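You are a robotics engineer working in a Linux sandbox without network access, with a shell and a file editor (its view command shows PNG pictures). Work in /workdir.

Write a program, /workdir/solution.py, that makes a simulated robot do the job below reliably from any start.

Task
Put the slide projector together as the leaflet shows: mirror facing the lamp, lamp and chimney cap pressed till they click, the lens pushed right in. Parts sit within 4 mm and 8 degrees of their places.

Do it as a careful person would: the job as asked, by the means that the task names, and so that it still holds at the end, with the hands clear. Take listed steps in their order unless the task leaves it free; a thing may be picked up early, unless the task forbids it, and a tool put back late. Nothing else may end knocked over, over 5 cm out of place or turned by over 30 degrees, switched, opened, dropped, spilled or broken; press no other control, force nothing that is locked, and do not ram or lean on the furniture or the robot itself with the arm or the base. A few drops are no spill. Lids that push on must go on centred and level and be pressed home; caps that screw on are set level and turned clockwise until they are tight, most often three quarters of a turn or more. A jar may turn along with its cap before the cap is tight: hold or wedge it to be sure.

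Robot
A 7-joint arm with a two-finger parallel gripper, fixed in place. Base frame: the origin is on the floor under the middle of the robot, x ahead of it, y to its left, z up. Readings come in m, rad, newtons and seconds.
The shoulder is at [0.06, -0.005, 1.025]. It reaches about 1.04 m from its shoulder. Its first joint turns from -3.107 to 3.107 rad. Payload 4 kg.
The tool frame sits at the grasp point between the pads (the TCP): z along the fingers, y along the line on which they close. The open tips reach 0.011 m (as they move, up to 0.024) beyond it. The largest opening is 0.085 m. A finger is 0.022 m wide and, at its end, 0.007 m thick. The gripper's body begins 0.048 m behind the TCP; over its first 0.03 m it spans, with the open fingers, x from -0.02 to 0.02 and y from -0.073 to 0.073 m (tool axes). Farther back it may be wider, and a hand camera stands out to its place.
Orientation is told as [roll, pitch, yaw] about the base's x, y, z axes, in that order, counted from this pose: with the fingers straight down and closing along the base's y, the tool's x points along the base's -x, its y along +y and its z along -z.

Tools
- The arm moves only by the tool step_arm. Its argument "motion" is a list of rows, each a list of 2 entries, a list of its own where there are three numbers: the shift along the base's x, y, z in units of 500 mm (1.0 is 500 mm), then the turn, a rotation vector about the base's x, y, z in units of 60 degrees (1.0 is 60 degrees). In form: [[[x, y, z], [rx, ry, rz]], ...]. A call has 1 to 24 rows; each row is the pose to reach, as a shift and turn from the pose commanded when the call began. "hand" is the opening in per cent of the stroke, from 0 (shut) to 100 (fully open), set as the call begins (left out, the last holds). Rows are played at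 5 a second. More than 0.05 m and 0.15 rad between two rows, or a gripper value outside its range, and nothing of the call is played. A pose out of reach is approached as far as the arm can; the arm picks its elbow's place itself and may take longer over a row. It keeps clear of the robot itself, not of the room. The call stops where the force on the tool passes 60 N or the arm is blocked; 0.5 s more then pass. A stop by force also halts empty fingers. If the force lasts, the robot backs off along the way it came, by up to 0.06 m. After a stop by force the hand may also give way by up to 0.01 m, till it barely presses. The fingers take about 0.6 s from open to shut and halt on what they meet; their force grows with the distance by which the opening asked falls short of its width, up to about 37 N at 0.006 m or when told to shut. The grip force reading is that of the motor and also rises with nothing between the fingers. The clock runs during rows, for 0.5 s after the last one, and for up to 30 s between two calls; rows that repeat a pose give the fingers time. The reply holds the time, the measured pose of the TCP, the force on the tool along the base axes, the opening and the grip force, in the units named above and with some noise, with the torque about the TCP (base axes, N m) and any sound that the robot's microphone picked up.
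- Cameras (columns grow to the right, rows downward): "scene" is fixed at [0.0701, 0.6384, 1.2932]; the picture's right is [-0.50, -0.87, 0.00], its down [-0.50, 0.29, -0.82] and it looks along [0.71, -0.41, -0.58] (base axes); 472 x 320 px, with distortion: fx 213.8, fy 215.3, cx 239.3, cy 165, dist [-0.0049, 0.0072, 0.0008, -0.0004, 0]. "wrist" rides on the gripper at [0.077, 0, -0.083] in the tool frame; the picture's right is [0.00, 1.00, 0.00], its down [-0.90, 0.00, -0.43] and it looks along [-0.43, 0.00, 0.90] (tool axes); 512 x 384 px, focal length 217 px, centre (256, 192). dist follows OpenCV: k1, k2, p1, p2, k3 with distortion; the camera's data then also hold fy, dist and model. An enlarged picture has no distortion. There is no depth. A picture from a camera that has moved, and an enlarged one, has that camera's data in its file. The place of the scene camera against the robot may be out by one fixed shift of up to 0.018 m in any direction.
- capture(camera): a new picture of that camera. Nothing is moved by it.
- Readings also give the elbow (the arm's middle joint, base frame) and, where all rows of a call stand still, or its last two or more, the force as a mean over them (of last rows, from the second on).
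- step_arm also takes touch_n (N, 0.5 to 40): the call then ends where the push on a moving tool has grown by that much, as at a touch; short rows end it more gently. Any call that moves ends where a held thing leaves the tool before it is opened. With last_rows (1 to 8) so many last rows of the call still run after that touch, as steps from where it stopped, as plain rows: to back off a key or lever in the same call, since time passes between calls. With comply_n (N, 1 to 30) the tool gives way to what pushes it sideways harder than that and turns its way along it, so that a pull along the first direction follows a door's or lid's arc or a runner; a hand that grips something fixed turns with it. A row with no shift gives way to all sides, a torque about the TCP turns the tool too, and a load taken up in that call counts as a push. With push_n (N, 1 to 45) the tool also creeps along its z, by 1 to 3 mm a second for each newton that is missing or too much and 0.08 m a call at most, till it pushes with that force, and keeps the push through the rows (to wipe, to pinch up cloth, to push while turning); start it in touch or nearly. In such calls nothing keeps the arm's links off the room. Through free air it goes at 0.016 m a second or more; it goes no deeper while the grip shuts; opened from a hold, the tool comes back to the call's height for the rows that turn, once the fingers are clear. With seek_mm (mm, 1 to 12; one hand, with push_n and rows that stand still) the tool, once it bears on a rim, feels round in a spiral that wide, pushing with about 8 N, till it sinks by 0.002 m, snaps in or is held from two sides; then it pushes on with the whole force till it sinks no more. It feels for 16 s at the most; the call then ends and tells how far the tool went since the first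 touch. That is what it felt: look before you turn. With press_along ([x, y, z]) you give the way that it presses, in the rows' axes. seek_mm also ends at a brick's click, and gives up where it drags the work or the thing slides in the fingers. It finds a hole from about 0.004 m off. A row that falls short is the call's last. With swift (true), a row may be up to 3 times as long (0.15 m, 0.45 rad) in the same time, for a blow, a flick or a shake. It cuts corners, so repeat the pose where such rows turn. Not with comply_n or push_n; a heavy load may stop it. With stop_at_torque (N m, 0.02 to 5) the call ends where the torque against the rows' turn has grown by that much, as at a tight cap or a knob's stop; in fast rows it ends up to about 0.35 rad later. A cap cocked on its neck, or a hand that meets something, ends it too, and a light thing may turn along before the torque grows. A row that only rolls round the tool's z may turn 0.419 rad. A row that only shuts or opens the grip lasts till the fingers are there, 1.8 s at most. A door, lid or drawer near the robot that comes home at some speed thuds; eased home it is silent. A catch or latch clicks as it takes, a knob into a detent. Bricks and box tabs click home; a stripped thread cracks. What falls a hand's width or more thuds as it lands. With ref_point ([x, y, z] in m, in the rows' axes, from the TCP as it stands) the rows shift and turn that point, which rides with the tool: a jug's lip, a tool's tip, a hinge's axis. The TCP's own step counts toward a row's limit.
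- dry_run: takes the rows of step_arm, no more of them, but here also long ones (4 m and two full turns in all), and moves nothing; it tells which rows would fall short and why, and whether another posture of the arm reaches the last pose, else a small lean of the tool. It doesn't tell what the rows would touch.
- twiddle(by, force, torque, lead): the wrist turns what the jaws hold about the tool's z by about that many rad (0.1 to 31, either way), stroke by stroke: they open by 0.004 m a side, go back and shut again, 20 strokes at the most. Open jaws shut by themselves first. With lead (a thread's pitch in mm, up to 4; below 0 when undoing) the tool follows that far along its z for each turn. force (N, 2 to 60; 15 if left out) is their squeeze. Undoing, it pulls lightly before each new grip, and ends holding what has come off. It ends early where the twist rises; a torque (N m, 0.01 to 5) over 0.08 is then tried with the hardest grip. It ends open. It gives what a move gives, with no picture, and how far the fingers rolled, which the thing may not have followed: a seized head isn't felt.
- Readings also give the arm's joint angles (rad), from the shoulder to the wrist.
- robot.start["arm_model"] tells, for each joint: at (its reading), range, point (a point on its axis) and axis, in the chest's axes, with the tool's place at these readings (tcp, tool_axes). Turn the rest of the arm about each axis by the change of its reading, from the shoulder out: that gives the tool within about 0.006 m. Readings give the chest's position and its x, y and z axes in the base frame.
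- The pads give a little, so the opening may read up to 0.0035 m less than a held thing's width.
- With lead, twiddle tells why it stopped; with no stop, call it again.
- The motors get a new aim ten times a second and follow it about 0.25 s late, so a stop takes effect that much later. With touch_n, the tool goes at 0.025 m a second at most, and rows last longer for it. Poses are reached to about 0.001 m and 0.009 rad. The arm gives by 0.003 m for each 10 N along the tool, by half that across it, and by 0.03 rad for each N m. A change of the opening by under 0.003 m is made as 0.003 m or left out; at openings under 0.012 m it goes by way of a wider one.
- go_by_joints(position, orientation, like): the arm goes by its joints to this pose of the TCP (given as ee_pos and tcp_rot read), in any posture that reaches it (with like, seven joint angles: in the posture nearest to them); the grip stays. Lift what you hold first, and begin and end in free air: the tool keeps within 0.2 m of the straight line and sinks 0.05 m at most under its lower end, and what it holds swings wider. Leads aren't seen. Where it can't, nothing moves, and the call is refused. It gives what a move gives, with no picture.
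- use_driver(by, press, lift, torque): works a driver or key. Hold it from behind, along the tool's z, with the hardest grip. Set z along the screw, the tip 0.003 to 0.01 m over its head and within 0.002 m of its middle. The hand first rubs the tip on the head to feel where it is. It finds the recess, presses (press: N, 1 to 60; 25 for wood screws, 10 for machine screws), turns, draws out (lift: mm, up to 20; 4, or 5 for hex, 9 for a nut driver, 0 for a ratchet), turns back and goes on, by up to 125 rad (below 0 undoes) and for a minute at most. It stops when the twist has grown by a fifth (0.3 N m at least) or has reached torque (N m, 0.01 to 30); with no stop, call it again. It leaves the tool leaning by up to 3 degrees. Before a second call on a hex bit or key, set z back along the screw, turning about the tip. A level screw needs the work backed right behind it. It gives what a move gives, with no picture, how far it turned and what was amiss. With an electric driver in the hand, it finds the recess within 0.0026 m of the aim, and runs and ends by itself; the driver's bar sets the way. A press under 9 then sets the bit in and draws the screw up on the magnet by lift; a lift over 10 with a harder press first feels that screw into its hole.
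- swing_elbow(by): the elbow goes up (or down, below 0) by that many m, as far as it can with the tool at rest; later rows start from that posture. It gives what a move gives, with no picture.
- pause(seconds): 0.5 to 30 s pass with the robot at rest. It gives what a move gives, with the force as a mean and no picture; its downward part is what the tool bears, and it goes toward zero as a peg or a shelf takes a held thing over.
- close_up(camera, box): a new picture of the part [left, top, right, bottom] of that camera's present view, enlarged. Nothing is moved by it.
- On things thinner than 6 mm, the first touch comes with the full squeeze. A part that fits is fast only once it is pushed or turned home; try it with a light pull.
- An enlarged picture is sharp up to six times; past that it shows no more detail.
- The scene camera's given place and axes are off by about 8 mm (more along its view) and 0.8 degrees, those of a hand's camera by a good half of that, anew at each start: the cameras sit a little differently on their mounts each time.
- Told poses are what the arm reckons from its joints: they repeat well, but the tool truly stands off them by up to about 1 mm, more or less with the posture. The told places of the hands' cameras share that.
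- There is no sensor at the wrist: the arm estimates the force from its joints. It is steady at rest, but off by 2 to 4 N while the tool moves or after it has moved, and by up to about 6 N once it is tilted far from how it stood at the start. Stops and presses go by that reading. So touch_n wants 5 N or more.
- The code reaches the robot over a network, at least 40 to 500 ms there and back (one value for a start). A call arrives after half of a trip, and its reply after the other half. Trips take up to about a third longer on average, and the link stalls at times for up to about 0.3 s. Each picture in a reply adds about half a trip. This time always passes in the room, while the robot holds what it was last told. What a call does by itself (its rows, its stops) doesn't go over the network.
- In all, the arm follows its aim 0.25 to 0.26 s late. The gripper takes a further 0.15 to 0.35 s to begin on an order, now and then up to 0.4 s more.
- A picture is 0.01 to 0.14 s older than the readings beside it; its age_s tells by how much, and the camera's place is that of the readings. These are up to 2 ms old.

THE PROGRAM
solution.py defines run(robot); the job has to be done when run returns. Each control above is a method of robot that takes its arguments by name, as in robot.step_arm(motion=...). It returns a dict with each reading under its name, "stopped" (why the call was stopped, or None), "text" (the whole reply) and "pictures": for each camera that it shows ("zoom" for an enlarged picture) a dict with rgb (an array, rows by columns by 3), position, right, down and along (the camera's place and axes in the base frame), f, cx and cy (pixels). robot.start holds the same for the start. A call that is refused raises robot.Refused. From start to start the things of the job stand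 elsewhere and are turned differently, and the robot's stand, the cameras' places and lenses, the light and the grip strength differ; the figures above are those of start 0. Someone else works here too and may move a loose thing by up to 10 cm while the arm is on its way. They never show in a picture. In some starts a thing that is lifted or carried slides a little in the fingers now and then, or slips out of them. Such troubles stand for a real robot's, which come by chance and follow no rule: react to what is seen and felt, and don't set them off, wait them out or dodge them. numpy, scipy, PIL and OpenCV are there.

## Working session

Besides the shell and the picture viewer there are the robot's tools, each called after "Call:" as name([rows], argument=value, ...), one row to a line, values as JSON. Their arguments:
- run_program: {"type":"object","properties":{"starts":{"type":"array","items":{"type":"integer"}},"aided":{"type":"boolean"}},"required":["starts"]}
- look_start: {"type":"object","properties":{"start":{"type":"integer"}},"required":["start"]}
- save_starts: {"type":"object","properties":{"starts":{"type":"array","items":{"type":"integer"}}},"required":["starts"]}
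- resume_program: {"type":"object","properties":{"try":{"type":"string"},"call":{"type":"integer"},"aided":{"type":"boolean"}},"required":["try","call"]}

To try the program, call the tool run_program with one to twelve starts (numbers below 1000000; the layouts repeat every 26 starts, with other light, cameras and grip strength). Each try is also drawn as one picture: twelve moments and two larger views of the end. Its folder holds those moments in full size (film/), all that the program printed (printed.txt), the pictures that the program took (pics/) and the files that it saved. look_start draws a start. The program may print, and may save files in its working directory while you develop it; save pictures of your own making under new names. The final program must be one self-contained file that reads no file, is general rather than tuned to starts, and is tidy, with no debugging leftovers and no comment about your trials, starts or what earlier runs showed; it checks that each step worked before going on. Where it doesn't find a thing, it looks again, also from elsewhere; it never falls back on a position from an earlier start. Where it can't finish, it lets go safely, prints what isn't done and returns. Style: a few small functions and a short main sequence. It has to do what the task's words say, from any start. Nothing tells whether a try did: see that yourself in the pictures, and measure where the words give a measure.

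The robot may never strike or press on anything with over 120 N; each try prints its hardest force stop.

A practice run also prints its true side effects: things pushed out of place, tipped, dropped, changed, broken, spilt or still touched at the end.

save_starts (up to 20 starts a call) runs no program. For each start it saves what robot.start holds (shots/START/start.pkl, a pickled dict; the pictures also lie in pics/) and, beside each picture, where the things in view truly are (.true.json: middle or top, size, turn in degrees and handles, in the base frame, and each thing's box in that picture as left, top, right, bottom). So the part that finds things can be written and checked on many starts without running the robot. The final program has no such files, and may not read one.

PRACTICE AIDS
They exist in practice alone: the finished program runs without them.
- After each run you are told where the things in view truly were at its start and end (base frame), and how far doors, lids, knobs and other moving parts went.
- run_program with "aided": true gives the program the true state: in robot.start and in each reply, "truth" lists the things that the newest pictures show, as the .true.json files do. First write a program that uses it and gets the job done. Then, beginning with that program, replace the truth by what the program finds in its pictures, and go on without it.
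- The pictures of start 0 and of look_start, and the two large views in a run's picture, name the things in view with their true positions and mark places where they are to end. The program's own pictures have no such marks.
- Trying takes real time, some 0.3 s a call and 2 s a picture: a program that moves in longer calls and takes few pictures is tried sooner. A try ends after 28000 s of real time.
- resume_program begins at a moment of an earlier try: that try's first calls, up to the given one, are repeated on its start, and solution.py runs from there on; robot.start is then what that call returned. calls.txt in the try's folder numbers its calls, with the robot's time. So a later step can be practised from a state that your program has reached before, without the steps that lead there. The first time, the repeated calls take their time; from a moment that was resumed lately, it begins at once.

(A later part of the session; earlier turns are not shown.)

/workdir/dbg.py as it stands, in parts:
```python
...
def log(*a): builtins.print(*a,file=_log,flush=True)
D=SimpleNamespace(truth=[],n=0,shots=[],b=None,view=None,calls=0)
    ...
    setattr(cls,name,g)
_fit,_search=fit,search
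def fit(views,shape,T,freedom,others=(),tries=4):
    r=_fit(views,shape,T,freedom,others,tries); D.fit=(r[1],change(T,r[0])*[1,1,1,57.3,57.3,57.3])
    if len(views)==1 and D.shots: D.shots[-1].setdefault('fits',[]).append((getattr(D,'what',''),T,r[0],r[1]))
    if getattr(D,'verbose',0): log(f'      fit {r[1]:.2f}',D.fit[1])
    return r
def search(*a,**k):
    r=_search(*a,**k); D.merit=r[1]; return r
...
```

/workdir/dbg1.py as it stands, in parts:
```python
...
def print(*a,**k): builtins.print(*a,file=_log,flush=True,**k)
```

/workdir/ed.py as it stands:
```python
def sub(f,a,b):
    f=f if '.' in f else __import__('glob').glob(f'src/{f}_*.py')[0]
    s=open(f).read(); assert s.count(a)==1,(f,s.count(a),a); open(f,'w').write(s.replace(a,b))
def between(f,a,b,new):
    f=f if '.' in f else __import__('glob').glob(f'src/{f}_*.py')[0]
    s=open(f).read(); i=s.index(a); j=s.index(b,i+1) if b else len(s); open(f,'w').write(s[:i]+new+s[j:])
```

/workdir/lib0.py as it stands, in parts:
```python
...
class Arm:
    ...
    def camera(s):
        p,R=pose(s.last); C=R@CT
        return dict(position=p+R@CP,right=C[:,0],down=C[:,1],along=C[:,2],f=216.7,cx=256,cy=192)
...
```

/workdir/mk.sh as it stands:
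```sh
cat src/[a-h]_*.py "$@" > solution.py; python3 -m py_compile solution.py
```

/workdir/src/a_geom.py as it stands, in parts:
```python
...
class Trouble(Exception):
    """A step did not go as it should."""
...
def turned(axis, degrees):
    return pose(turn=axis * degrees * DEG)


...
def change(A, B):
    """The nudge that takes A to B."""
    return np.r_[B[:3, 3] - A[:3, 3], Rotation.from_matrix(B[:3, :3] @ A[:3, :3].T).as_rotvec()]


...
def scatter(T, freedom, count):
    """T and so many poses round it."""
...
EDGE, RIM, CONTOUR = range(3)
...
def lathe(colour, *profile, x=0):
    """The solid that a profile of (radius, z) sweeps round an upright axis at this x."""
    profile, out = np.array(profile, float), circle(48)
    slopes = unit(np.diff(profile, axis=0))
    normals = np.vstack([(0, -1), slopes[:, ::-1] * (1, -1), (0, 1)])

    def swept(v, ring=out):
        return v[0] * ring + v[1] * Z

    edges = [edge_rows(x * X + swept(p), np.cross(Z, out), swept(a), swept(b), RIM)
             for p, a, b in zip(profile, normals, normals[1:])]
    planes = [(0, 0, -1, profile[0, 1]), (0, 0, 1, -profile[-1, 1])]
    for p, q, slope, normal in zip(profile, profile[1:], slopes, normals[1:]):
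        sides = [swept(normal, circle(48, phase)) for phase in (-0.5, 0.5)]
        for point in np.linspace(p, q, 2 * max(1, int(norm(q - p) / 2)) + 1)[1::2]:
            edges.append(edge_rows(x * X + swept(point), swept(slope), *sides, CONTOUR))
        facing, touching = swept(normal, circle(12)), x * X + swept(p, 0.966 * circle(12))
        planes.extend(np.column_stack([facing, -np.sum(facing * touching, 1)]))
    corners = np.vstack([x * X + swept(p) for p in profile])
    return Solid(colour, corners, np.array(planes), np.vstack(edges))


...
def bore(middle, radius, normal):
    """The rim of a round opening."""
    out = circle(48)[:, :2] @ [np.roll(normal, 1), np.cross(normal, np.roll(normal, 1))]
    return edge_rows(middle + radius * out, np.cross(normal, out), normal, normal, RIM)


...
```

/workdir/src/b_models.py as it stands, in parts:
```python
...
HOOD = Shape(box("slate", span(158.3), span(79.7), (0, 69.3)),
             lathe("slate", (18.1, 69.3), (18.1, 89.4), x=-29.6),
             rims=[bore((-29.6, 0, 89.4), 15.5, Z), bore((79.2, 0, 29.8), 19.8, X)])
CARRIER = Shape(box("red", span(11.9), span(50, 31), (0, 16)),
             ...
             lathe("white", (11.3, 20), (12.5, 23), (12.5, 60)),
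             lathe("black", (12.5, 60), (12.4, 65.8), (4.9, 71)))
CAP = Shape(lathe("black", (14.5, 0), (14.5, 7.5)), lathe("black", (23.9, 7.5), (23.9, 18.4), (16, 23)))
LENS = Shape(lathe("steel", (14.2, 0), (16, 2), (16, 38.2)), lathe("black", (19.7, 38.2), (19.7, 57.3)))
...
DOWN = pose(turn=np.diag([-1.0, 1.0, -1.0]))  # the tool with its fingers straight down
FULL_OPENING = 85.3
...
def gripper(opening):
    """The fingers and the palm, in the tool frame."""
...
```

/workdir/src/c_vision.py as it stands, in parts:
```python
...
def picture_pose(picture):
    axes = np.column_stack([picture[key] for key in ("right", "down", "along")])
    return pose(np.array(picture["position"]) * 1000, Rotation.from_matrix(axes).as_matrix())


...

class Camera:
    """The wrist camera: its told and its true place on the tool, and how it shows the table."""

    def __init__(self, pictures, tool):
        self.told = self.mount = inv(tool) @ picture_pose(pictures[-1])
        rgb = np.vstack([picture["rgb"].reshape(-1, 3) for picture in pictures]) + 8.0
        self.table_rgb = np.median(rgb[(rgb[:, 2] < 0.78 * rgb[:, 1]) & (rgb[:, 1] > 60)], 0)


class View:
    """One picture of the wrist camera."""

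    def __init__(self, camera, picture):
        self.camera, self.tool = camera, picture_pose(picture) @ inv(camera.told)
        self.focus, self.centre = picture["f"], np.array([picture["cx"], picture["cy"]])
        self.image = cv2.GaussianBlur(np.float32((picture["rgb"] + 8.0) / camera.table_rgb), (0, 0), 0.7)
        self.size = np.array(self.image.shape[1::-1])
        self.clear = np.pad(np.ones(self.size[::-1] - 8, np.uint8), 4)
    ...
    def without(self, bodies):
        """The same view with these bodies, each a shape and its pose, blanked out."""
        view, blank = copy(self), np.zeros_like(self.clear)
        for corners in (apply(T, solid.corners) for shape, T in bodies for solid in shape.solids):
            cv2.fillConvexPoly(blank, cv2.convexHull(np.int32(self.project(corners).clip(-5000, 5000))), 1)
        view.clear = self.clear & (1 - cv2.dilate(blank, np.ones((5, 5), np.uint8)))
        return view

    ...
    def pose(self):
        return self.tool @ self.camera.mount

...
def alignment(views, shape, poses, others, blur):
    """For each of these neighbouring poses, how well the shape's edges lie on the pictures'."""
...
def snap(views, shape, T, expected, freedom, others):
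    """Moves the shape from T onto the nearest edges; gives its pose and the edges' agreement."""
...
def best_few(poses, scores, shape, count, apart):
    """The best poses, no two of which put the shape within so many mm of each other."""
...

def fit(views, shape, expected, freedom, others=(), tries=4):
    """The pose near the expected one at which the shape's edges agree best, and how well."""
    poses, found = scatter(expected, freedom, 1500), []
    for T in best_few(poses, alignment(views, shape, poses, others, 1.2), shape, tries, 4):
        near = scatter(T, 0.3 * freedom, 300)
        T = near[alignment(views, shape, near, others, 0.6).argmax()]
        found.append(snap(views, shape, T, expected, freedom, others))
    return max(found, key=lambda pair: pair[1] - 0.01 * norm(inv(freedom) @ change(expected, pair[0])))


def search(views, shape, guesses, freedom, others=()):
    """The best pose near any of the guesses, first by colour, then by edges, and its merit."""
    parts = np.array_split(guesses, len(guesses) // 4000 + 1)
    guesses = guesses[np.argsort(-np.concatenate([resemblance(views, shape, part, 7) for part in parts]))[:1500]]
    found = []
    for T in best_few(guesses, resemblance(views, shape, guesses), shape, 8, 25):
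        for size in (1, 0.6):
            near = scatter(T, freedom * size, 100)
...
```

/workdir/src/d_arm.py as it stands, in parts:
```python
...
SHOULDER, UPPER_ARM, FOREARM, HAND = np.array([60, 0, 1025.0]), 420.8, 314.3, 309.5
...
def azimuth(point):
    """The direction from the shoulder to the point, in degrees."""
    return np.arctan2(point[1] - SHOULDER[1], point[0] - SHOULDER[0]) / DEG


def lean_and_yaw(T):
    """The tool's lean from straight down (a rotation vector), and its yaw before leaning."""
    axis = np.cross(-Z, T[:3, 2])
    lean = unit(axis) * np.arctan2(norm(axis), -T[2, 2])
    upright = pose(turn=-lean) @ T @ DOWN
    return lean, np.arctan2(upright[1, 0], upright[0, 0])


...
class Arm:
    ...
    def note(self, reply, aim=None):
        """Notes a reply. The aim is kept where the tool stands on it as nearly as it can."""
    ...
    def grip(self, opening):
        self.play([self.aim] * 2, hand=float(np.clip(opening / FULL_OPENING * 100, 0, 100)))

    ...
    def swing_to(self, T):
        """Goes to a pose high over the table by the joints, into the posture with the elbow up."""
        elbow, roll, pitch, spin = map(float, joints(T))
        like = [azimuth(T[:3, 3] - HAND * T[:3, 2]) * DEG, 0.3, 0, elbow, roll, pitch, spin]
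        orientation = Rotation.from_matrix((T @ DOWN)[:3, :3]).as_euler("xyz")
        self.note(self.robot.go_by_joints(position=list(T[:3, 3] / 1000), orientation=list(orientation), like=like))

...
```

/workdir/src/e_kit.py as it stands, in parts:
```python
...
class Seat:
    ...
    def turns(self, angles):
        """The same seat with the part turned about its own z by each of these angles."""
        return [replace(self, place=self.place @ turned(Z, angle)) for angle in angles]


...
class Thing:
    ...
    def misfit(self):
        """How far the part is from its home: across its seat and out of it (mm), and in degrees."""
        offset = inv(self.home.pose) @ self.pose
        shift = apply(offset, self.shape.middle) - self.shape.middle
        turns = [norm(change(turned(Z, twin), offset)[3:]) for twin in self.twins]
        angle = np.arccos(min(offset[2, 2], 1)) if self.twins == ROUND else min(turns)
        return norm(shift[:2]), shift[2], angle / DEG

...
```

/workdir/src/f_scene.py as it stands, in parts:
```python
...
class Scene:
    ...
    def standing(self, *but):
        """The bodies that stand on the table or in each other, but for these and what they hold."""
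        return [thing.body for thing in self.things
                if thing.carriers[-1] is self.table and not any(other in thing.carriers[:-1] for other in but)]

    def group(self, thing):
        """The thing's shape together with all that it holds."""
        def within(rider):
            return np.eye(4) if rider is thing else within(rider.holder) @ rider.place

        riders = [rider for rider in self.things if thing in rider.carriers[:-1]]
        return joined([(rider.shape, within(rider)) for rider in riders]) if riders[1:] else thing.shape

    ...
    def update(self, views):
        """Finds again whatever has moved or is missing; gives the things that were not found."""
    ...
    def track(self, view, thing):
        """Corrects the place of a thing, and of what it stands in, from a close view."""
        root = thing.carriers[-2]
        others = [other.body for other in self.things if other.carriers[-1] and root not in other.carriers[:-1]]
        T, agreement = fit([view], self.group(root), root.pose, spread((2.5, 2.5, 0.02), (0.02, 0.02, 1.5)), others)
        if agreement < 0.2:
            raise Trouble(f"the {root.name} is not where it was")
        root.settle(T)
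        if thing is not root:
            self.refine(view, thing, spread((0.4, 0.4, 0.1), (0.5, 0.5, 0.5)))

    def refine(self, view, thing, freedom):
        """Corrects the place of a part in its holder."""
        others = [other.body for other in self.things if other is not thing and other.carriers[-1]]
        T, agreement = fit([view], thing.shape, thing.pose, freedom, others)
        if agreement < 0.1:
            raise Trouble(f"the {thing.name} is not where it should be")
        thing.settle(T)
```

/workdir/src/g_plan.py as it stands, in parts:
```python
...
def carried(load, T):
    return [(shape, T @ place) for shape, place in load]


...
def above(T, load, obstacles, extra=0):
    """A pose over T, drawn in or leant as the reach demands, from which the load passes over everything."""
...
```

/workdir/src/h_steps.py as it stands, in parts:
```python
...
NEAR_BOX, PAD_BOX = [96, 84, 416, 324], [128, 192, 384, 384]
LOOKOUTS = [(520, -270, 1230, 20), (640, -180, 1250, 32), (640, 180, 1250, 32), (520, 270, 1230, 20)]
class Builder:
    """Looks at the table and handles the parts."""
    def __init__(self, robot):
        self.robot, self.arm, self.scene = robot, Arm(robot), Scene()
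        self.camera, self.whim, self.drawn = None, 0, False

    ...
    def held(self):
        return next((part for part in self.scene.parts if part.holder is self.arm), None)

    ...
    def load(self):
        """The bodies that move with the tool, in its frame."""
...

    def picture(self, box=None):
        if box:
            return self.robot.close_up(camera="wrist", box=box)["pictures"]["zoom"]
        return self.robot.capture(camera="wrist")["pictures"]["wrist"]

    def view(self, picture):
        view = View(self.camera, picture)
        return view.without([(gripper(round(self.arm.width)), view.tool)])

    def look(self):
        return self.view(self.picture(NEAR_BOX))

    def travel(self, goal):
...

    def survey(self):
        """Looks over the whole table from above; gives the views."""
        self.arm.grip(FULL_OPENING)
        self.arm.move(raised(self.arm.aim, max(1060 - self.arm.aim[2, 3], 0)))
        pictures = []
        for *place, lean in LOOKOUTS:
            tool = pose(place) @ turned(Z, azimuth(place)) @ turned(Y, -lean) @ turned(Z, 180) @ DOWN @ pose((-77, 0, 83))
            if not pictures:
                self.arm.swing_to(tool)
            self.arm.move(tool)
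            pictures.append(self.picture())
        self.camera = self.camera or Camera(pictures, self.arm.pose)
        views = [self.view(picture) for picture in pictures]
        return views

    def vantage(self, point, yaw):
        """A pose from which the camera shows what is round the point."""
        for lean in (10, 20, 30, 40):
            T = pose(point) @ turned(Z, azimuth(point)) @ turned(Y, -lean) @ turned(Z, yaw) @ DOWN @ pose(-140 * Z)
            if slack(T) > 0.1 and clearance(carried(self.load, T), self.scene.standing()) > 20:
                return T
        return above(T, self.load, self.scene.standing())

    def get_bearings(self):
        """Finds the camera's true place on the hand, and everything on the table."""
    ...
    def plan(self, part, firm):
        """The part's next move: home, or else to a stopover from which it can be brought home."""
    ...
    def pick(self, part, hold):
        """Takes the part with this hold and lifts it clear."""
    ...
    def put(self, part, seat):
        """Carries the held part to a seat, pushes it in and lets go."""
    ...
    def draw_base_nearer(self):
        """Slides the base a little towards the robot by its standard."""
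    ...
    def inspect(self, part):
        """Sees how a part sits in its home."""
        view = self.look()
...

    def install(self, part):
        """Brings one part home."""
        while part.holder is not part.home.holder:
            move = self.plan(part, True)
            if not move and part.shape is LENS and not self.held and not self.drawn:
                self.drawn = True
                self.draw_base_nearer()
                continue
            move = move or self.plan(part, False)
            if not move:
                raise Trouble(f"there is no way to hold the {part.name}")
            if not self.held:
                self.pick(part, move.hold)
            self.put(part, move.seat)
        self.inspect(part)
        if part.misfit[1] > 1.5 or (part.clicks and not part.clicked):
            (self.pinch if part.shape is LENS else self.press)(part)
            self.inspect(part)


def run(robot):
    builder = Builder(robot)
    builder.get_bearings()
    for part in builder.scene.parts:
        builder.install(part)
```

View /workdir/m1.png

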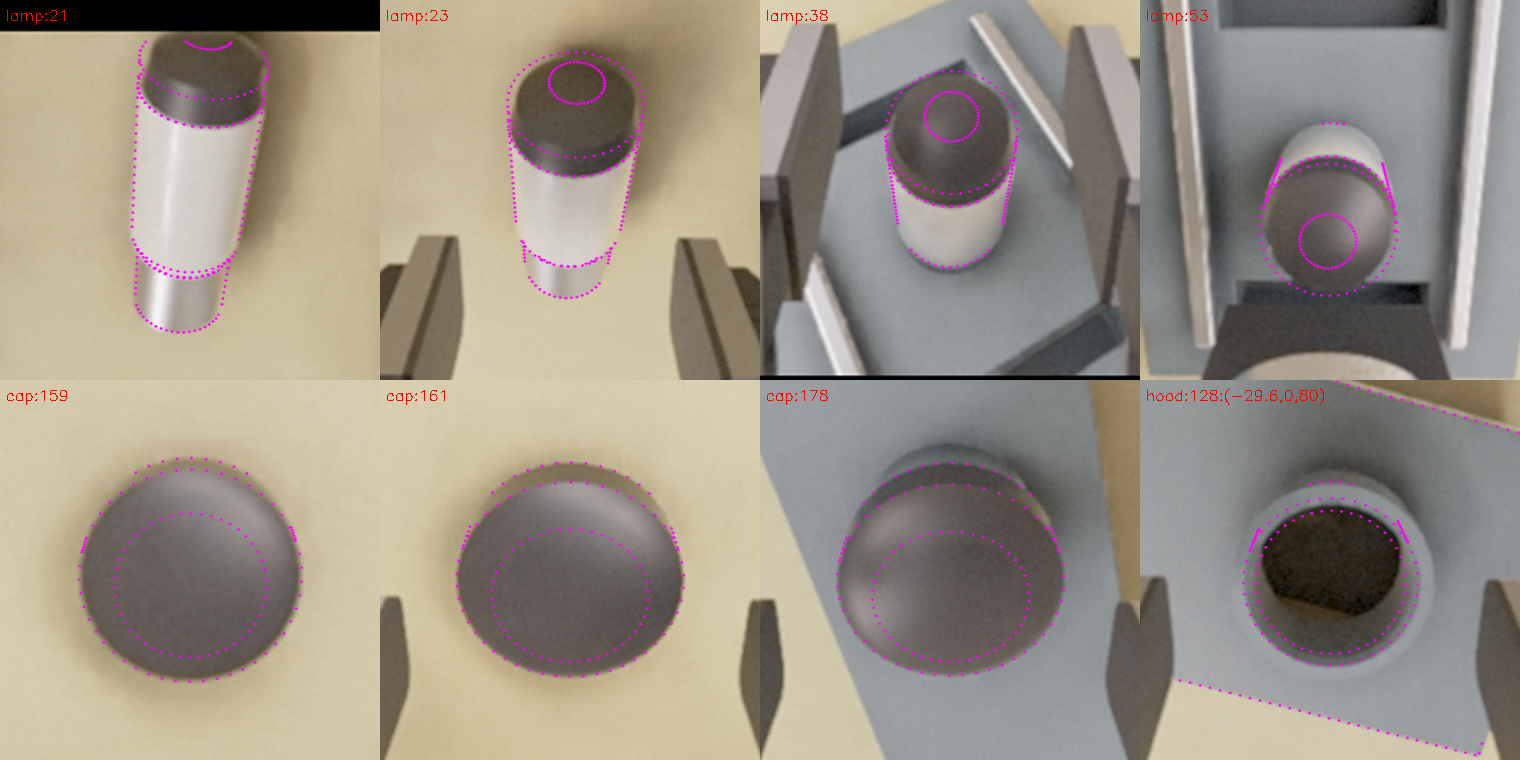

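```bash
cd /workdir; python3 - <<'EOF'
from ed import *
sub('a','swept(a), swept(b), RIM)','swept(a), swept(b), RIM if a @ b < 0.64 else CONTOUR)')
sub('b','lathe("slate", (18.1, 69.3), (18.1, 89.4), x=-29.6)','lathe("slate", (20.1, 69.3), (20.1, 89.4), x=-29.6)')
sub('b','bore((-29.6, 0, 89.4), 15.5, Z)','bore((-29.6, 0, 89.4), 17, Z)')
sub('b','(12.4, 65.8), (4.9, 71)','(11.8, 65.5), (4.9, 71)')
sub('b','(14.5, 0), (14.5, 7.5)','(16, 0), (16, 7.5)')
between('c','def fit(','def search','''def fit(views, shape, expected, freedom, others=(), tries=4):
    """The pose near the expected one at which the shape's edges agree best, and how well."""
    poses, starts = scatter(expected, freedom, 1500), [expected]
    for T in best_few(poses, alignment(views, shape, poses, others, 1.2), shape, tries, 4):
        near = scatter(T, 0.3 * freedom, 300)
        starts.append(near[alignment(views, shape, near, others, 0.6).argmax()])
    found = [snap(views, shape, T, expected, freedom, others) for T in starts]
    return max(found, key=lambda pair: pair[1] - 0.025 * norm(inv(freedom) @ change(expected, pair[0])))


def follow(view, shape, expected, freedom, others):
    """Like fit, but follows a shape that has plainly gone farther."""
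    near, far = (fit([view], shape, expected, size * freedom, others) for size in (1, 3.5))
    return far if far[1] > near[1] + 0.1 else near


''')
sub('f','T, agreement = fit([view], self.group(root), root.pose,','T, agreement = follow(view, self.group(root), root.pose,')
sub('f','T, agreement = fit([view], thing.shape, thing.pose,','T, agreement = follow(view, thing.shape, thing.pose,')
between('h','    def picture(','    def look','''    def picture(self, box=None):
        reply = self.robot.close_up(camera="wrist", box=box) if box else self.robot.capture(camera="wrist")
        self.arm.note(reply, self.arm.aim)
        return reply["pictures"]["zoom" if box else "wrist"]

    def view(self, picture):
        view = View(self.camera, picture)
        return view.without([(gripper(round(self.arm.width)), view.tool)])

''')
between('h','    def survey(','    def vantage','''    def survey(self):
        """Looks over the whole table from above; gives the views."""
        if not self.held:
            self.arm.grip(FULL_OPENING)
        pictures = []
        for *place, lean in LOOKOUTS:
            tool = pose(place) @ turned(Z, azimuth(place)) @ turned(Y, -lean) @ turned(Z, 180) @ DOWN @ pose((-77, 0, 83))
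            if not pictures:
                self.arm.swing_to(tool)
            self.arm.move(tool)
            pictures.append(self.picture())
        self.camera = self.camera or Camera(pictures, self.arm.pose)
        views = [self.view(picture) for picture in pictures]
        return [view.without(carried(self.load[1:], view.tool)) for view in views]

''')
between('h','    def install(',None,'''    def install(self, part):
        """Brings one part home."""
        while part.holder is not part.home.holder:
            move = self.plan(part, True)
            if not move and part.shape is LENS and not self.held and not self.drawn:
                self.drawn = True
                self.draw_base_nearer()
                continue
            move = move or self.plan(part, False)
            if not move:
                raise Trouble(f"there is no way to hold the {part.name}")
            if not self.held:
                self.pick(part, move.hold)
            self.put(part, move.seat)
        self.inspect(part)
        if part.misfit[1] > 2.5 or (part.clicks and not part.clicked):
            (self.pinch if part.shape is LENS else self.press)(part)
            self.inspect(part)
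        if part.misfit[1] > 3 or part.misfit[0] > 3 or part.misfit[2] > 6:
            raise Trouble(f"the {part.name} does not sit right")
        part.place = min(part.home.turns(part.twins), key=lambda seat: norm(seat.place - part.place)).place

    def rise(self):
        """Takes the hand up and out of the work."""
        arm, obstacles = self.arm, self.scene.standing()
        if obstacles:
            arm.move(above(arm.aim, self.load, obstacles, 40))
        place = SHOULDER + 450 * turned(Z, azimuth(arm.aim[:3, 3]))[:3, 0] + 50 * Z
        arm.move(pose(place, lean_and_yaw(arm.aim)[1] * Z) @ DOWN)

    def recover(self):
        """Looks afresh at what the hand holds and where everything is."""
        if self.held:
            self.arm.grip(0)
            if self.arm.width < 1.5:
                self.held.holder = None
        self.rise()
        missing = self.scene.update(self.survey())
        for thing in missing:
            if thing is not self.scene.leaflet:
                raise Trouble(f"the {thing.name} is not in sight")

    def persist(self, step, *args):
        """Does a step, and after a trouble looks round and tries it again in another way."""
        for attempt in range(4):
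            self.whim = 0.4 * max(attempt - 1, 0)
            try:
                if attempt:
                    self.recover()
                return step(*args)
            except (Trouble, self.robot.Refused) as trouble:
                print(f"Trouble: {trouble}")
        raise Trouble("it failed too often")


def run(robot):
    builder = Builder(robot)
    builder.get_bearings()
    for part in builder.scene.parts:
        builder.persist(builder.install, part)
    builder.rise()
''')
between('dbg.py','_fit,_search=','def search','''_follow,_search=follow,search
def follow(view,shape,T,freedom,others):
    r=_follow(view,shape,T,freedom,others)
    D.shots[-1].setdefault('fits',[]).append((getattr(D,'what',''),T,r[0],r[1]))
    log(f'      fit {r[1]:.2f}',change(T,r[0])*[1,1,1,57.3,57.3,57.3])
    return r
''')
EOF
sh mk.sh dbg.py
```

```text
(no output)
```

Call:
run_program(starts=[12,13,4,2], aided=true)

```text
start 12: the program ran to its end; ended at 13 s after 4 calls; force stops 0; side effects: none; picture: runs/023_start12/film.png
truly, at the start (base frame, m): projector base middle [0.57, -0.029, 0.782], turned -56.0 degrees; lamp mirror middle [0.482, 0.277, 0.779], turned -86.0 degrees; condenser lens middle [0.48, 0.315, 0.779], turned -86.0 degrees; heat filter middle [0.487, 0.201, 0.779], turned -86.0 degrees; condenser lens middle [0.484, 0.239, 0.779], turned -86.0 degrees; lamp hood middle [0.722, 0.288, 0.785], turned 125.0 degrees; slide carrier middle [0.516, -0.248, 0.773], turned -107.0 degrees; mountain slide middle [0.513, -0.294, 0.769], turned -107.0 degrees; mountain slide middle [0.502, -0.331, 0.769], turned -107.0 degrees; projection lens middle [0.484, -0.385, 0.781], turned -107.0 degrees; projector lamp middle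 [0.587, 0.318, 0.753], turned 13.0 degrees; chimney cap middle [0.684, -0.234, 0.751], turned 123.0 degrees; slide block middle [0.504, -0.322, 0.754], turned -107.0 degrees
truly, at the end (base frame, m): projector base middle [0.57, -0.029, 0.782], turned -56.0 degrees; lamp mirror middle [0.482, 0.277, 0.779], turned -86.0 degrees; condenser lens middle [0.48, 0.315, 0.779], turned -86.0 degrees; heat filter middle [0.487, 0.201, 0.779], turned -86.0 degrees; condenser lens middle [0.484, 0.239, 0.779], turned -86.0 degrees; lamp hood middle [0.722, 0.288, 0.785], turned 125.0 degrees; slide carrier middle [0.516, -0.248, 0.773], turned -107.0 degrees; mountain slide middle [0.513, -0.294, 0.769], turned -107.0 degrees; mountain slide middle [0.502, -0.331, 0.769], turned -107.0 degrees; projection lens middle [0.484, -0.385, 0.781], turned -107.0 degrees; projector lamp middle [0.587, 0.318, 0.753], turned 13.0 degrees; chimney cap middle [0.684, -0.234, 0.751], turned 123.0 degrees; slide block middle [0.504, -0.322, 0.754], turned -107.0 degrees
CRASH le "solution.py", line 1033, in picture
    self.arm.note(reply, self.arm.aim)
    ~~~~~~~~~~~~~^^^^^^^^^^^^^^^^^^^^^
  File "solution.py", line 607, in note
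    self.reply, self.width = reply, reply["grip_width"] * 1000
                                    ~~~~~^^^^^^^^^^^^^^
KeyError: 'grip_width'

start 13: the program ran to its end; ended at 11 s after 4 calls; force stops 0; side effects: none; picture: runs/023_start13/film.png
truly, at the start (base frame, m): projector base middle [0.585, 0.061, 0.782], turned -92.0 degrees; lamp mirror middle [0.462, 0.38, 0.779], turned -88.0 degrees; condenser lens middle [0.461, 0.418, 0.779], turned -88.0 degrees; heat filter middle [0.465, 0.304, 0.779], turned -88.0 degrees; condenser lens middle [0.464, 0.342, 0.779], turned -88.0 degrees; lamp hood middle [0.763, 0.326, 0.785], turned -112.0 degrees; slide carrier middle [0.507, -0.249, 0.773], turned -84.0 degrees; mountain slide middle [0.523, -0.293, 0.769], turned -84.0 degrees; mountain slide middle [0.527, -0.331, 0.769], turned -84.0 degrees; projection lens middle [0.533, -0.388, 0.781], turned -84.0 degrees; projector lamp middle [0.617, 0.228, 0.753], turned -83.0 degrees; chimney cap middle [0.51, -0.132, 0.751], turned 87.0 degrees; optics block middle [0.463, 0.346, 0.75], turned -88.0 degrees
truly, at the end (base frame, m): projector base middle [0.585, 0.061, 0.782], turned -92.0 degrees; lamp mirror middle [0.462, 0.38, 0.779], turned -88.0 degrees; condenser lens middle [0.461, 0.418, 0.779], turned -88.0 degrees; heat filter middle [0.465, 0.304, 0.779], turned -88.0 degrees; condenser lens middle [0.464, 0.342, 0.779], turned -88.0 degrees; lamp hood middle [0.763, 0.326, 0.785], turned -112.0 degrees; slide carrier middle [0.507, -0.249, 0.773], turned -84.0 degrees; mountain slide middle [0.523, -0.293, 0.769], turned -84.0 degrees; mountain slide middle [0.527, -0.331, 0.769], turned -84.0 degrees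; projection lens middle [0.533, -0.388, 0.781], turned -84.0 degrees; projector lamp middle [0.617, 0.228, 0.753], turned -83.0 degrees; chimney cap middle [0.51, -0.132, 0.751], turned 87.0 degrees; slide block middle [0.526, -0.322, 0.754], turned -84.0 degrees
CRASH le "solution.py", line 1033, in picture
    self.arm.note(reply, self.arm.aim)
    ~~~~~~~~~~~~~^^^^^^^^^^^^^^^^^^^^^
  File "solution.py", line 607, in note
    self.reply, self.width = reply, reply["grip_width"] * 1000
                                    ~~~~~^^^^^^^^^^^^^^
KeyError: 'grip_width'

start 4: the program ran to its end; ended at 11 s after 4 calls; force stops 0; side effects: none; picture: runs/023_start4/film.png
truly, at the start (base frame, m): projector base middle [0.529, 0.025, 0.782], turned 150.0 degrees; lamp mirror middle [0.513, 0.425, 0.779], turned -124.0 degrees; condenser lens middle [0.534, 0.457, 0.779], turned -124.0 degrees; heat filter middle [0.47, 0.362, 0.779], turned -124.0 degrees; condenser lens middle [0.492, 0.394, 0.779], turned -124.0 degrees; lamp hood middle [0.646, 0.315, 0.785], turned 86.0 degrees; slide carrier middle [0.536, -0.204, 0.773], turned -119.0 degrees; mountain slide middle [0.523, -0.25, 0.769], turned -119.0 degrees; mountain slide middle [0.505, -0.283, 0.769], turned -119.0 degrees; projection lens middle [0.477, -0.333, 0.781], turned -119.0 degrees; projector lamp middle [0.488, 0.226, 0.752], turned 112.0 degrees; chimney cap middle [0.726, -0.047, 0.751], turned 163.0 degrees; slide block middle [0.509, -0.275, 0.754], turned -119.0 degrees
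truly, at the end (base frame, m): projector base middle [0.529, 0.025, 0.782], turned 150.0 degrees; lamp mirror middle [0.513, 0.425, 0.779], turned -124.0 degrees; condenser lens middle [0.534, 0.457, 0.779], turned -124.0 degrees; heat filter middle [0.47, 0.362, 0.779], turned -124.0 degrees; condenser lens middle [0.492, 0.394, 0.779], turned -124.0 degrees; lamp hood middle [0.646, 0.315, 0.785], turned 86.0 degrees; slide carrier middle [0.536, -0.204, 0.773], turned -119.0 degrees; mountain slide middle [0.523, -0.25, 0.769], turned -119.0 degrees; mountain slide middle [0.505, -0.283, 0.769], turned -119.0 degrees; projection lens middle [0.477, -0.333, 0.781], turned -119.0 degrees; projector lamp middle [0.488, 0.226, 0.752], turned 112.0 degrees; chimney cap middle [0.726, -0.047, 0.751], turned 163.0 degrees; slide block middle [0.509, -0.275, 0.754], turned -119.0 degrees
CRASH le "solution.py", line 1033, in picture
    self.arm.note(reply, self.arm.aim)
    ~~~~~~~~~~~~~^^^^^^^^^^^^^^^^^^^^^
  File "solution.py", line 607, in note
    self.reply, self.width = reply, reply["grip_width"] * 1000
                                    ~~~~~^^^^^^^^^^^^^^
KeyError: 'grip_width'

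start 2: the program ran to its end; ended at 10 s after 4 calls; force stops 0; side effects: none; picture: runs/023_start2/film.png
truly, at the start (base frame, m): projector base middle [0.68, 0.089, 0.782], turned 26.0 degrees; lamp mirror middle [0.54, 0.372, 0.779], turned -90.0 degrees; condenser lens middle [0.54, 0.41, 0.779], turned -90.0 degrees; heat filter middle [0.54, 0.296, 0.779], turned -90.0 degrees; condenser lens middle [0.54, 0.334, 0.779], turned -90.0 degrees; lamp hood middle [0.749, 0.468, 0.785], turned 93.0 degrees; slide carrier middle [0.599, -0.152, 0.773], turned -54.0 degrees; mountain slide middle [0.635, -0.182, 0.769], turned -54.0 degrees; mountain slide middle [0.658, -0.213, 0.769], turned -54.0 degrees; projection lens middle [0.692, -0.259, 0.781], turned -54.0 degrees; projector lamp middle [0.759, 0.279, 0.753], turned 167.0 degrees; chimney cap middle [0.895, -0.138, 0.751], turned 85.0 degrees; optics block middle [0.54, 0.338, 0.75], turned -90.0 degrees
truly, at the end (base frame, m): projector base middle [0.68, 0.089, 0.782], turned 26.0 degrees; lamp mirror middle [0.54, 0.372, 0.779], turned -90.0 degrees; heat filter middle [0.54, 0.296, 0.779], turned -90.0 degrees; condenser lens middle [0.54, 0.334, 0.779], turned -90.0 degrees; lamp hood middle [0.749, 0.468, 0.785], turned 93.0 degrees; slide carrier middle [0.599, -0.152, 0.773], turned -54.0 degrees; mountain slide middle [0.635, -0.182, 0.769], turned -54.0 degrees; mountain slide middle [0.658, -0.213, 0.769], turned -54.0 degrees; projection lens middle [0.692, -0.259, 0.781], turned -54.0 degrees; projector lamp middle [0.759, 0.279, 0.753], turned 167.0 degrees; chimney cap middle [0.895, -0.138, 0.751], turned 85.0 degrees; slide block middle [0.653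, -0.206, 0.754], turned -54.0 degrees
CRASH le "solution.py", line 1033, in picture
    self.arm.note(reply, self.arm.aim)
    ~~~~~~~~~~~~~^^^^^^^^^^^^^^^^^^^^^
  File "solution.py", line 607, in note
    self.reply, self.width = reply, reply["grip_width"] * 1000
                                    ~~~~~^^^^^^^^^^^^^^
KeyError: 'grip_width'
```

```bash
cd /workdir; python3 cl.py 023
```

```text
##### 023_start12
 |survey
KeyError: 'grip_width'
end 6s real, cpu 0
##### 023_start13
 |survey
KeyError: 'grip_width'
end 6s real, cpu 0
##### 023_start2
 |survey
KeyError: 'grip_width'
end 6s real, cpu 0
##### 023_start4
 |survey
KeyError: 'grip_width'
end 6s real, cpu 0
```

```bash
cd /workdir; python3 - <<'EOF'
from ed import *
between('c','class Camera','class View','''class Camera:
    """The wrist camera: its told and its true place on the tool, and how it shows the table."""

    def __init__(self, picture, tool):
        self.told = self.mount = inv(tool) @ picture_pose(picture)
        self.table_rgb = None

    def balance(self, pictures):
        """Takes the table top's colour from pictures in which it fills much of the view."""
        rgb = np.vstack([picture["rgb"].reshape(-1, 3) for picture in pictures]) + 8.0
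        self.table_rgb = np.median(rgb[(rgb[:, 2] < 0.78 * rgb[:, 1]) & (rgb[:, 1] > 60)], 0)


''')
between('h','    def picture(','    def view','''    def picture(self, box=None):
        if box:
            return self.robot.close_up(camera="wrist", box=box)["pictures"]["zoom"]
        return self.robot.capture(camera="wrist")["pictures"]["wrist"]

''')
sub('h','''        return self.view(self.picture(NEAR_BOX))
''','''        view = self.view(self.picture(NEAR_BOX))
        self.arm.pose = view.tool
        return view
''')
sub('h','self.camera = self.camera or Camera(pictures, self.arm.pose)','self.camera.balance(pictures)')
sub('h','self.camera, self.whim, self.drawn = None, 0, False','''self.camera = Camera(robot.start["pictures"]["wrist"], self.arm.pose)
        self.whim, self.drawn = 0, False''')
EOF
sh mk.sh dbg.py
```

```text
(no output)
```

Call:
run_program(starts=[12,13,4,2], aided=true)

```text
start 12: the program ran to its end; ended at 268 s after 95 calls; force stops 0; side effects: sp lamp is still touched; picture: runs/024_start12/film.png
truly, at the start (base frame, m): projector base middle [0.57, -0.029, 0.782], turned -56.0 degrees; lamp mirror middle [0.482, 0.277, 0.779], turned -86.0 degrees; condenser lens middle [0.48, 0.315, 0.779], turned -86.0 degrees; heat filter middle [0.487, 0.201, 0.779], turned -86.0 degrees; condenser lens middle [0.484, 0.239, 0.779], turned -86.0 degrees; lamp hood middle [0.722, 0.288, 0.785], turned 125.0 degrees; slide carrier middle [0.516, -0.248, 0.773], turned -107.0 degrees; mountain slide middle [0.513, -0.294, 0.769], turned -107.0 degrees; mountain slide middle [0.502, -0.331, 0.769], turned -107.0 degrees; projection lens middle [0.484, -0.385, 0.781], turned -107.0 degrees; projector lamp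 middle [0.587, 0.318, 0.753], turned 13.0 degrees; chimney cap middle [0.684, -0.234, 0.751], turned 123.0 degrees; slide block middle [0.504, -0.322, 0.754], turned -107.0 degrees
truly, at the end (base frame, m): projector base middle [0.57, -0.029, 0.782], turned -56.0 degrees; lamp hood middle [0.722, 0.288, 0.785], turned 125.0 degrees; slide carrier middle [0.516, -0.248, 0.773], turned -107.0 degrees; mountain slide middle [0.513, -0.294, 0.769], turned -107.0 degrees; mountain slide middle [0.502, -0.331, 0.769], turned -107.0 degrees; projection lens middle [0.484, -0.385, 0.781], turned -107.0 degrees; projector lamp middle [0.523, 0.035, 0.812], turned 136.0 degrees; chimney cap middle [0.684, -0.234, 0.751], turned 123.0 degrees; optics block middle [0.484, 0.243, 0.75], turned -86.0 degrees; slide block middle [0.504, -0.322, 0.754], turned -107.0 degrees; projector leaflet middle [0.955, 0.015, 0.873], turned -91.0 degrees
Trouble: the lamp does not go in
Trouble: the lamp does not go in
Trouble: the lamp does not go in
Trouble: the lamp does not go in
CRASH  try: _run(Spy(robot))
         ~~~~^^^^^^^^^^^^
  File "solution.py", line 1327, in run
    builder.persist(builder.install, part)
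    ~~~~~~~~~~~~~~~^^^^^^^^^^^^^^^^^^^^^^^
  File "solution.py", line 1320, in persist
    raise Trouble("it failed too often")
<run_path>.Trouble: it failed too often

start 13: the program ran to its end; ended at 309 s after 171 calls; force stops 0; side effects: sp hood is still touched; picture: runs/024_start13/film.png
truly, at the start (base frame, m): projector base middle [0.585, 0.061, 0.782], turned -92.0 degrees; lamp mirror middle [0.462, 0.38, 0.779], turned -88.0 degrees; condenser lens middle [0.461, 0.418, 0.779], turned -88.0 degrees; heat filter middle [0.465, 0.304, 0.779], turned -88.0 degrees; condenser lens middle [0.464, 0.342, 0.779], turned -88.0 degrees; lamp hood middle [0.763, 0.326, 0.785], turned -112.0 degrees; slide carrier middle [0.507, -0.249, 0.773], turned -84.0 degrees; mountain slide middle [0.523, -0.293, 0.769], turned -84.0 degrees; mountain slide middle [0.527, -0.331, 0.769], turned -84.0 degrees; projection lens middle [0.533, -0.388, 0.781], turned -84.0 degrees; projector lamp middle [0.617, 0.228, 0.753], turned -83.0 degrees; chimney cap middle [0.51, -0.132, 0.751], turned 87.0 degrees; optics block middle [0.463, 0.346, 0.75], turned -88.0 degrees
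truly, at the end (base frame, m): projector base middle [0.585, 0.061, 0.782], turned -92.0 degrees; lamp mirror middle [0.588, 0.161, 0.783], turned -92.0 degrees; condenser lens middle [0.586, 0.091, 0.784], turned -92.0 degrees; heat filter middle [0.585, 0.064, 0.784], turned -92.0 degrees; condenser lens middle [0.584, 0.035, 0.784], turned -92.0 degrees; lamp hood middle [0.586, 0.097, 0.886], turned -92.0 degrees; slide carrier middle [0.507, -0.249, 0.773], turned -84.0 degrees; mountain slide middle [0.523, -0.293, 0.769], turned -84.0 degrees; mountain slide middle [0.527, -0.331, 0.769], turned -84.0 degrees; projection lens middle [0.533, -0.388, 0.781], turned -84.0 degrees; projector lamp middle [0.587, 0.127, 0.784], turned 104.0 degrees; chimney cap middle [0.51, -0.132, 0.751], turned 87.0 degrees; optics block middle [0.464, 0.346, 0.75], turned -88.0 degrees; projector leaflet middle [0.864, -0.02, 0.873], turned -91.0 degrees
Trouble: the base is not where it was
Trouble: the base is not where it was
Trouble: the base is not where it was
Trouble: the base is not where it was
CRASH  try: _run(Spy(robot))
         ~~~~^^^^^^^^^^^^
  File "solution.py", line 1327, in run
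    builder.persist(builder.install, part)
    ~~~~~~~~~~~~~~~^^^^^^^^^^^^^^^^^^^^^^^
  File "solution.py", line 1320, in persist
    raise Trouble("it failed too often")
<run_path>.Trouble: it failed too often

start 4: the program ran to its end; ended at 540 s after 256 calls; force stops 0; side effects: sp slide0 is still touched; picture: runs/024_start4/film.png
truly, at the start (base frame, m): projector base middle [0.529, 0.025, 0.782], turned 150.0 degrees; lamp mirror middle [0.513, 0.425, 0.779], turned -124.0 degrees; condenser lens middle [0.534, 0.457, 0.779], turned -124.0 degrees; heat filter middle [0.47, 0.362, 0.779], turned -124.0 degrees; condenser lens middle [0.492, 0.394, 0.779], turned -124.0 degrees; lamp hood middle [0.646, 0.315, 0.785], turned 86.0 degrees; slide carrier middle [0.536, -0.204, 0.773], turned -119.0 degrees; mountain slide middle [0.523, -0.25, 0.769], turned -119.0 degrees; mountain slide middle [0.505, -0.283, 0.769], turned -119.0 degrees; projection lens middle [0.477, -0.333, 0.781], turned -119.0 degrees; projector lamp middle [0.488, 0.226, 0.752], turned 112.0 degrees; chimney cap middle [0.726, -0.047, 0.751], turned 163.0 degrees; slide block middle [0.509, -0.275, 0.754], turned -119.0 degrees
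truly, at the end (base frame, m): projector base middle [0.529, 0.025, 0.782], turned 150.0 degrees; lamp hood middle [0.561, 0.006, 0.809], turned 150.0 degrees; slide carrier middle [0.488, 0.085, 0.777], turned 150.0 degrees; mountain slide middle [0.475, 0.06, 0.839], turned 148.0 degrees; mountain slide middle [0.505, -0.282, 0.769], turned -119.0 degrees; projection lens middle [0.477, -0.333, 0.781], turned -119.0 degrees; chimney cap middle [0.586, -0.008, 0.858], turned -12.0 degrees; slide block middle [0.509, -0.275, 0.754], turned -119.0 degrees; optics block middle [0.494, 0.397, 0.75], turned -124.0 degrees
Trouble: the first slide does not go in
Trouble: the first slide does not go in
Trouble: the first slide does not go in
Trouble: the first slide does not go in
CRASH  try: _run(Spy(robot))
         ~~~~^^^^^^^^^^^^
  File "solution.py", line 1327, in run
    builder.persist(builder.install, part)
    ~~~~~~~~~~~~~~~^^^^^^^^^^^^^^^^^^^^^^^
  File "solution.py", line 1320, in persist
    raise Trouble("it failed too often")
<run_path>.Trouble: it failed too often

start 2: the program ran to its end; ended at 249 s after 115 calls; force stops 0; side effects: sp lamp is still touched; picture: runs/024_start2/film.png
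truly, at the start (base frame, m): projector base middle [0.68, 0.089, 0.782], turned 26.0 degrees; lamp mirror middle [0.54, 0.372, 0.779], turned -90.0 degrees; condenser lens middle [0.54, 0.41, 0.779], turned -90.0 degrees; heat filter middle [0.54, 0.296, 0.779], turned -90.0 degrees; condenser lens middle [0.54, 0.334, 0.779], turned -90.0 degrees; lamp hood middle [0.749, 0.468, 0.785], turned 93.0 degrees; slide carrier middle [0.599, -0.152, 0.773], turned -54.0 degrees; mountain slide middle [0.635, -0.182, 0.769], turned -54.0 degrees; mountain slide middle [0.658, -0.213, 0.769], turned -54.0 degrees; projection lens middle [0.692, -0.259, 0.781], turned -54.0 degrees; projector lamp middle [0.759, 0.279, 0.753], turned 167.0 degrees; chimney cap middle [0.895, -0.138, 0.751], turned 85.0 degrees; optics block middle [0.54, 0.338, 0.75], turned -90.0 degrees
truly, at the end (base frame, m): projector base middle [0.723, 0.154, 0.782], turned 31.0 degrees; lamp mirror middle [0.54, 0.372, 0.779], turned -90.0 degrees; condenser lens middle [0.54, 0.41, 0.779], turned -90.0 degrees; heat filter middle [0.54, 0.296, 0.779], turned -90.0 degrees; condenser lens middle [0.54, 0.334, 0.779], turned -90.0 degrees; lamp hood middle [0.749, 0.468, 0.785], turned 93.0 degrees; slide carrier middle [0.599, -0.152, 0.773], turned -54.0 degrees; mountain slide middle [0.635, -0.182, 0.769], turned -54.0 degrees; mountain slide middle [0.658, -0.213, 0.769], turned -54.0 degrees; projection lens middle [0.692, -0.259, 0.781], turned -54.0 degrees; projector lamp middle [0.668, 0.128, 0.81], turned 163.0 degrees; chimney cap middle [0.895, -0.138, 0.751], turned 85.0 degrees; optics block middle [0.54, 0.338, 0.75], turned -90.0 degrees; projector leaflet middle [0.999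, 0.149, 0.873], turned -95.0 degrees; slide block middle [0.653, -0.206, 0.754], turned -54.0 degrees
Trouble: the arm stopped: stopped in row 2: the force on the tool changed by as much as was asked; the commanded pose now lies on the row's line, as far along as the tool got
Trouble: the lamp does not go in
Trouble: the lamp does not go in
Trouble: the lamp does not go in
CRASH  try: _run(Spy(robot))
         ~~~~^^^^^^^^^^^^
  File "solution.py", line 1327, in run
    builder.persist(builder.install, part)
    ~~~~~~~~~~~~~~~^^^^^^^^^^^^^^^^^^^^^^^
  File "solution.py", line 1320, in persist
    raise Trouble("it failed too often")
<run_path>.Trouble: it failed too often
```

```bash
cd /workdir; python3 cl.py 024
```

```text
##### 024_start12
 |survey f:leaf+39 f:base+27 68 70 64 f:base+38 f:slidbloc+30 f:optibloc+26 f:hood+41 f:lamp+19 f:chimcap+40
lamp: |pick 53(7,0°) 60 70(16,13°) |put 58 76(6,6°) 69 77 |ins t7!@825.8 p10s5@824.9
   !! TROUBLE the lamp does not go in
    |recover |survey f:base+38 f:slidbloc+27 f:optibloc+25 f:hood+42 f:chimcap+40
lamp: |put 63 59 69 83(4,4°) |ins t7!@825.8 p10s5@825.7
   !! TROUBLE the lamp does not go in
    |recover |survey f:base+38 f:slidbloc+28 f:optibloc+25 f:hood+43 f:chimcap+39
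lamp: |put 62 83 69 82 |ins t7!@825.5 p10s5@825.4
   !! TROUBLE the lamp does not go in
    |recover |survey f:base+36 f:slidbloc+29 f:optibloc+26 f:hood+42 f:chimcap+41
lamp: |put 65 77 66 76 |ins t7!@826.3 p10s5@826.3
   !! TROUBLE the lamp does not go in
   
   !! TROUBLE it failed too often
   
end 292s real, cpu 33
##### 024_start13
 |survey f:leaf+33 f:base+42 77 78 67 f:base+45 f:leaf+44 f:slidbloc+33 f:optibloc+36 f:hood+45 f:lamp+39 f:chimcap+48
lamp: |pick 62 63 74 |put 66 70 58 59 |ins t7@802.4 p10@802.3 p20*snap@801.2 =[ 0.8 -0.8 0.4] |inspect 55 72 OK[0. 0. 0.]c
mirror: |pick 58 74 61 73 75 |put 65 76 55 59 |ins t7@823.6 =[ 0. -0.3 0.1] |inspect 55 53 OK[0. 0. 0.]
rear conden: |pick 50 57 51 65 73 |put 64 70 63 62 |ins t7@823.7 =[ 0.3 -0.1 0.4] |inspect 56 62 OK[ 0. -0. 0.]
front conde: |pick 58 57 59 62 66 |put 68 69 61 61 |ins t7@824.5 =[ 0.3 -0.3 0.2] |inspect 57 56 OK[0. 0. 0.]
heat filter: |pick 55 64 56 65 68 |put 62 66 57 61 |ins t7!@835.8 p10@832.1 p20@823.9 =[ 0.6 -0.1 0.2] |inspect 54 57 OK[0. 0. 0.]
hood: |pick 42 42 58 |put 00
   !! TROUBLE the base is not where it was
    |recover |survey f:base+38 f:chimcap+38
hood: |put 00
   !! TROUBLE the base is not where it was
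    |recover |survey f:base+39 f:chimcap+39
hood: |put 00
   !! TROUBLE the base is not where it was
    |recover |survey f:base+37 f:chimcap+38
hood: |put 00
   !! TROUBLE the base is not where it was
   
   !! TROUBLE it failed too often
   
end 341s real, cpu 51
##### 024_start2
 |survey f:leaf+43 f:base+43 66 61 63 f:base+48 f:slidbloc+44 f:optibloc+40 f:hood+52 f:lamp+41 f:chimcap+54
lamp: PLAN> |pick 65 51 #24!
   !! TROUBLE the arm stopped: stopped in row 2: the force on the tool changed by as much as was asked; the commanded pose now lies on the row's line, as far along as the tool got
    |recover |survey f:base-05 f:leaf+56 f:slidbloc+41 f:optibloc+38 f:lamp+39 f:hood+53 f:chimcap+55 f:base+51
lamp: PLAN> |pick 62 70 59 |put 74 77 |ins t7@773.3 =[149.8 -31.6 90.1] |pick 65(4,0°) 66 78(20,17°) |put 72 72 77 76 |ins t7!@826.1 p10s5@826.8
   !! TROUBLE the lamp does not go in
    |recover |survey f:base+50 f:leaf+55 f:slidbloc+43 f:optibloc+38 f:hood+50 f:chimcap+55
lamp: |put 74 72 76 80 |ins t7!@826.5 p10s5@827.4
   !! TROUBLE the lamp does not go in
    |recover |survey f:base+52 f:slidbloc+43 f:optibloc+42 f:hood+52 f:chimcap+54
lamp: |put 74 69 75 81 |ins t7!@826.8 p10s5@827.4
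   !! TROUBLE the lamp does not go in
   
   !! TROUBLE it failed too often
   
end 282s real, cpu 45
##### 024_start4
 |survey f:leaf+28 f:base+29 66 72 77 f:base+39 f:slidbloc+32 f:optibloc+31 f:hood+43 f:lamp+36 f:chimcap+50
lamp: |pick 67 70 63 |put 69 67 60 70 |ins t7@802.6 p10@802.5 p20@802.1 p30*snap@800.9 =[ 0.5 -0.1 1.4] |inspect 45 61 OK[ 0. -0. 0.]c
mirror: |pick 54 73 56 72 70 |put 63 71 54 66 |ins t7@823.9 =[ 0.3 -0.2 0. ] |inspect 50 62 OK[0. 0. 0.]
rear conden: |pick 50 62 49 66 67 |put 59 61 57 62 |ins t7@824.2 =[ 0.2 -1. 0.4] |inspect 53 60 OK[0. 0. 0.]
front conde: |pick 53 62 54 65 66 |put 61 66 61 63 |ins t7@824.3 =[ 0.2 -0.8 0.2] |inspect 59 60 OK[ 0. -0. 0.]
heat filter: |pick 52 66 50 68 67 |put 59 62 59 62 |ins t7!@829.1 p10@824.6 =[ 1. -0.9 0.6] |inspect 55 59 OK[0. 0. 0.]
hood: |pick 43 43 51 |put 56 50 63 54 |ins t7@860.3 p10@860.1 p20@860. =[0.4 0.4 0.3] |inspect 43 53 OK[0. 0. 0.]
chimney cap: |pick 71 79 76 |put 47 52 64 56 55 66 |ins t7!@873.7 p10@873.3 p20*snap@872.2 =[ 0.6 -0.4 0.4] |inspect 57 68 72 OK[0. 0. 0.]c
slide carri: |pick 52 56 47 59 59 |put 53 66 68 64 |ins t7!@821.7 =[ 0.3 -0. 0.1] |inspect 62 62 OK[0. 0. 0.]
first slide: |pick 65 65 74 67 74 |put 51 58 63 51 58 74(4,3°) |ins t7!@869.7 p10s5@869.5
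   !! TROUBLE the first slide does not go in
    |recover |survey f:base+32 f:slidbloc+37 f:optibloc+35
first slide: |put 55 61 63 56 58 71 |ins t7!@868.9 p10s5@867.3
   !! TROUBLE the first slide does not go in
    |recover |survey f:base+32 f:slidbloc+40 f:optibloc+33
first slide: |put 61 61 63 57 64 67 |ins t7!@868. p10s5@870.7
   !! TROUBLE the first slide does not go in
    |recover |survey f:base+29 f:slidbloc+38 f:optibloc+33
first slide: |put 51 64 56 54 58 73(3,1°) |ins t7!@867.3 p10s5@866.
   !! TROUBLE the first slide does not go in
   
   !! TROUBLE it failed too often
   
end 697s real, cpu 73
```

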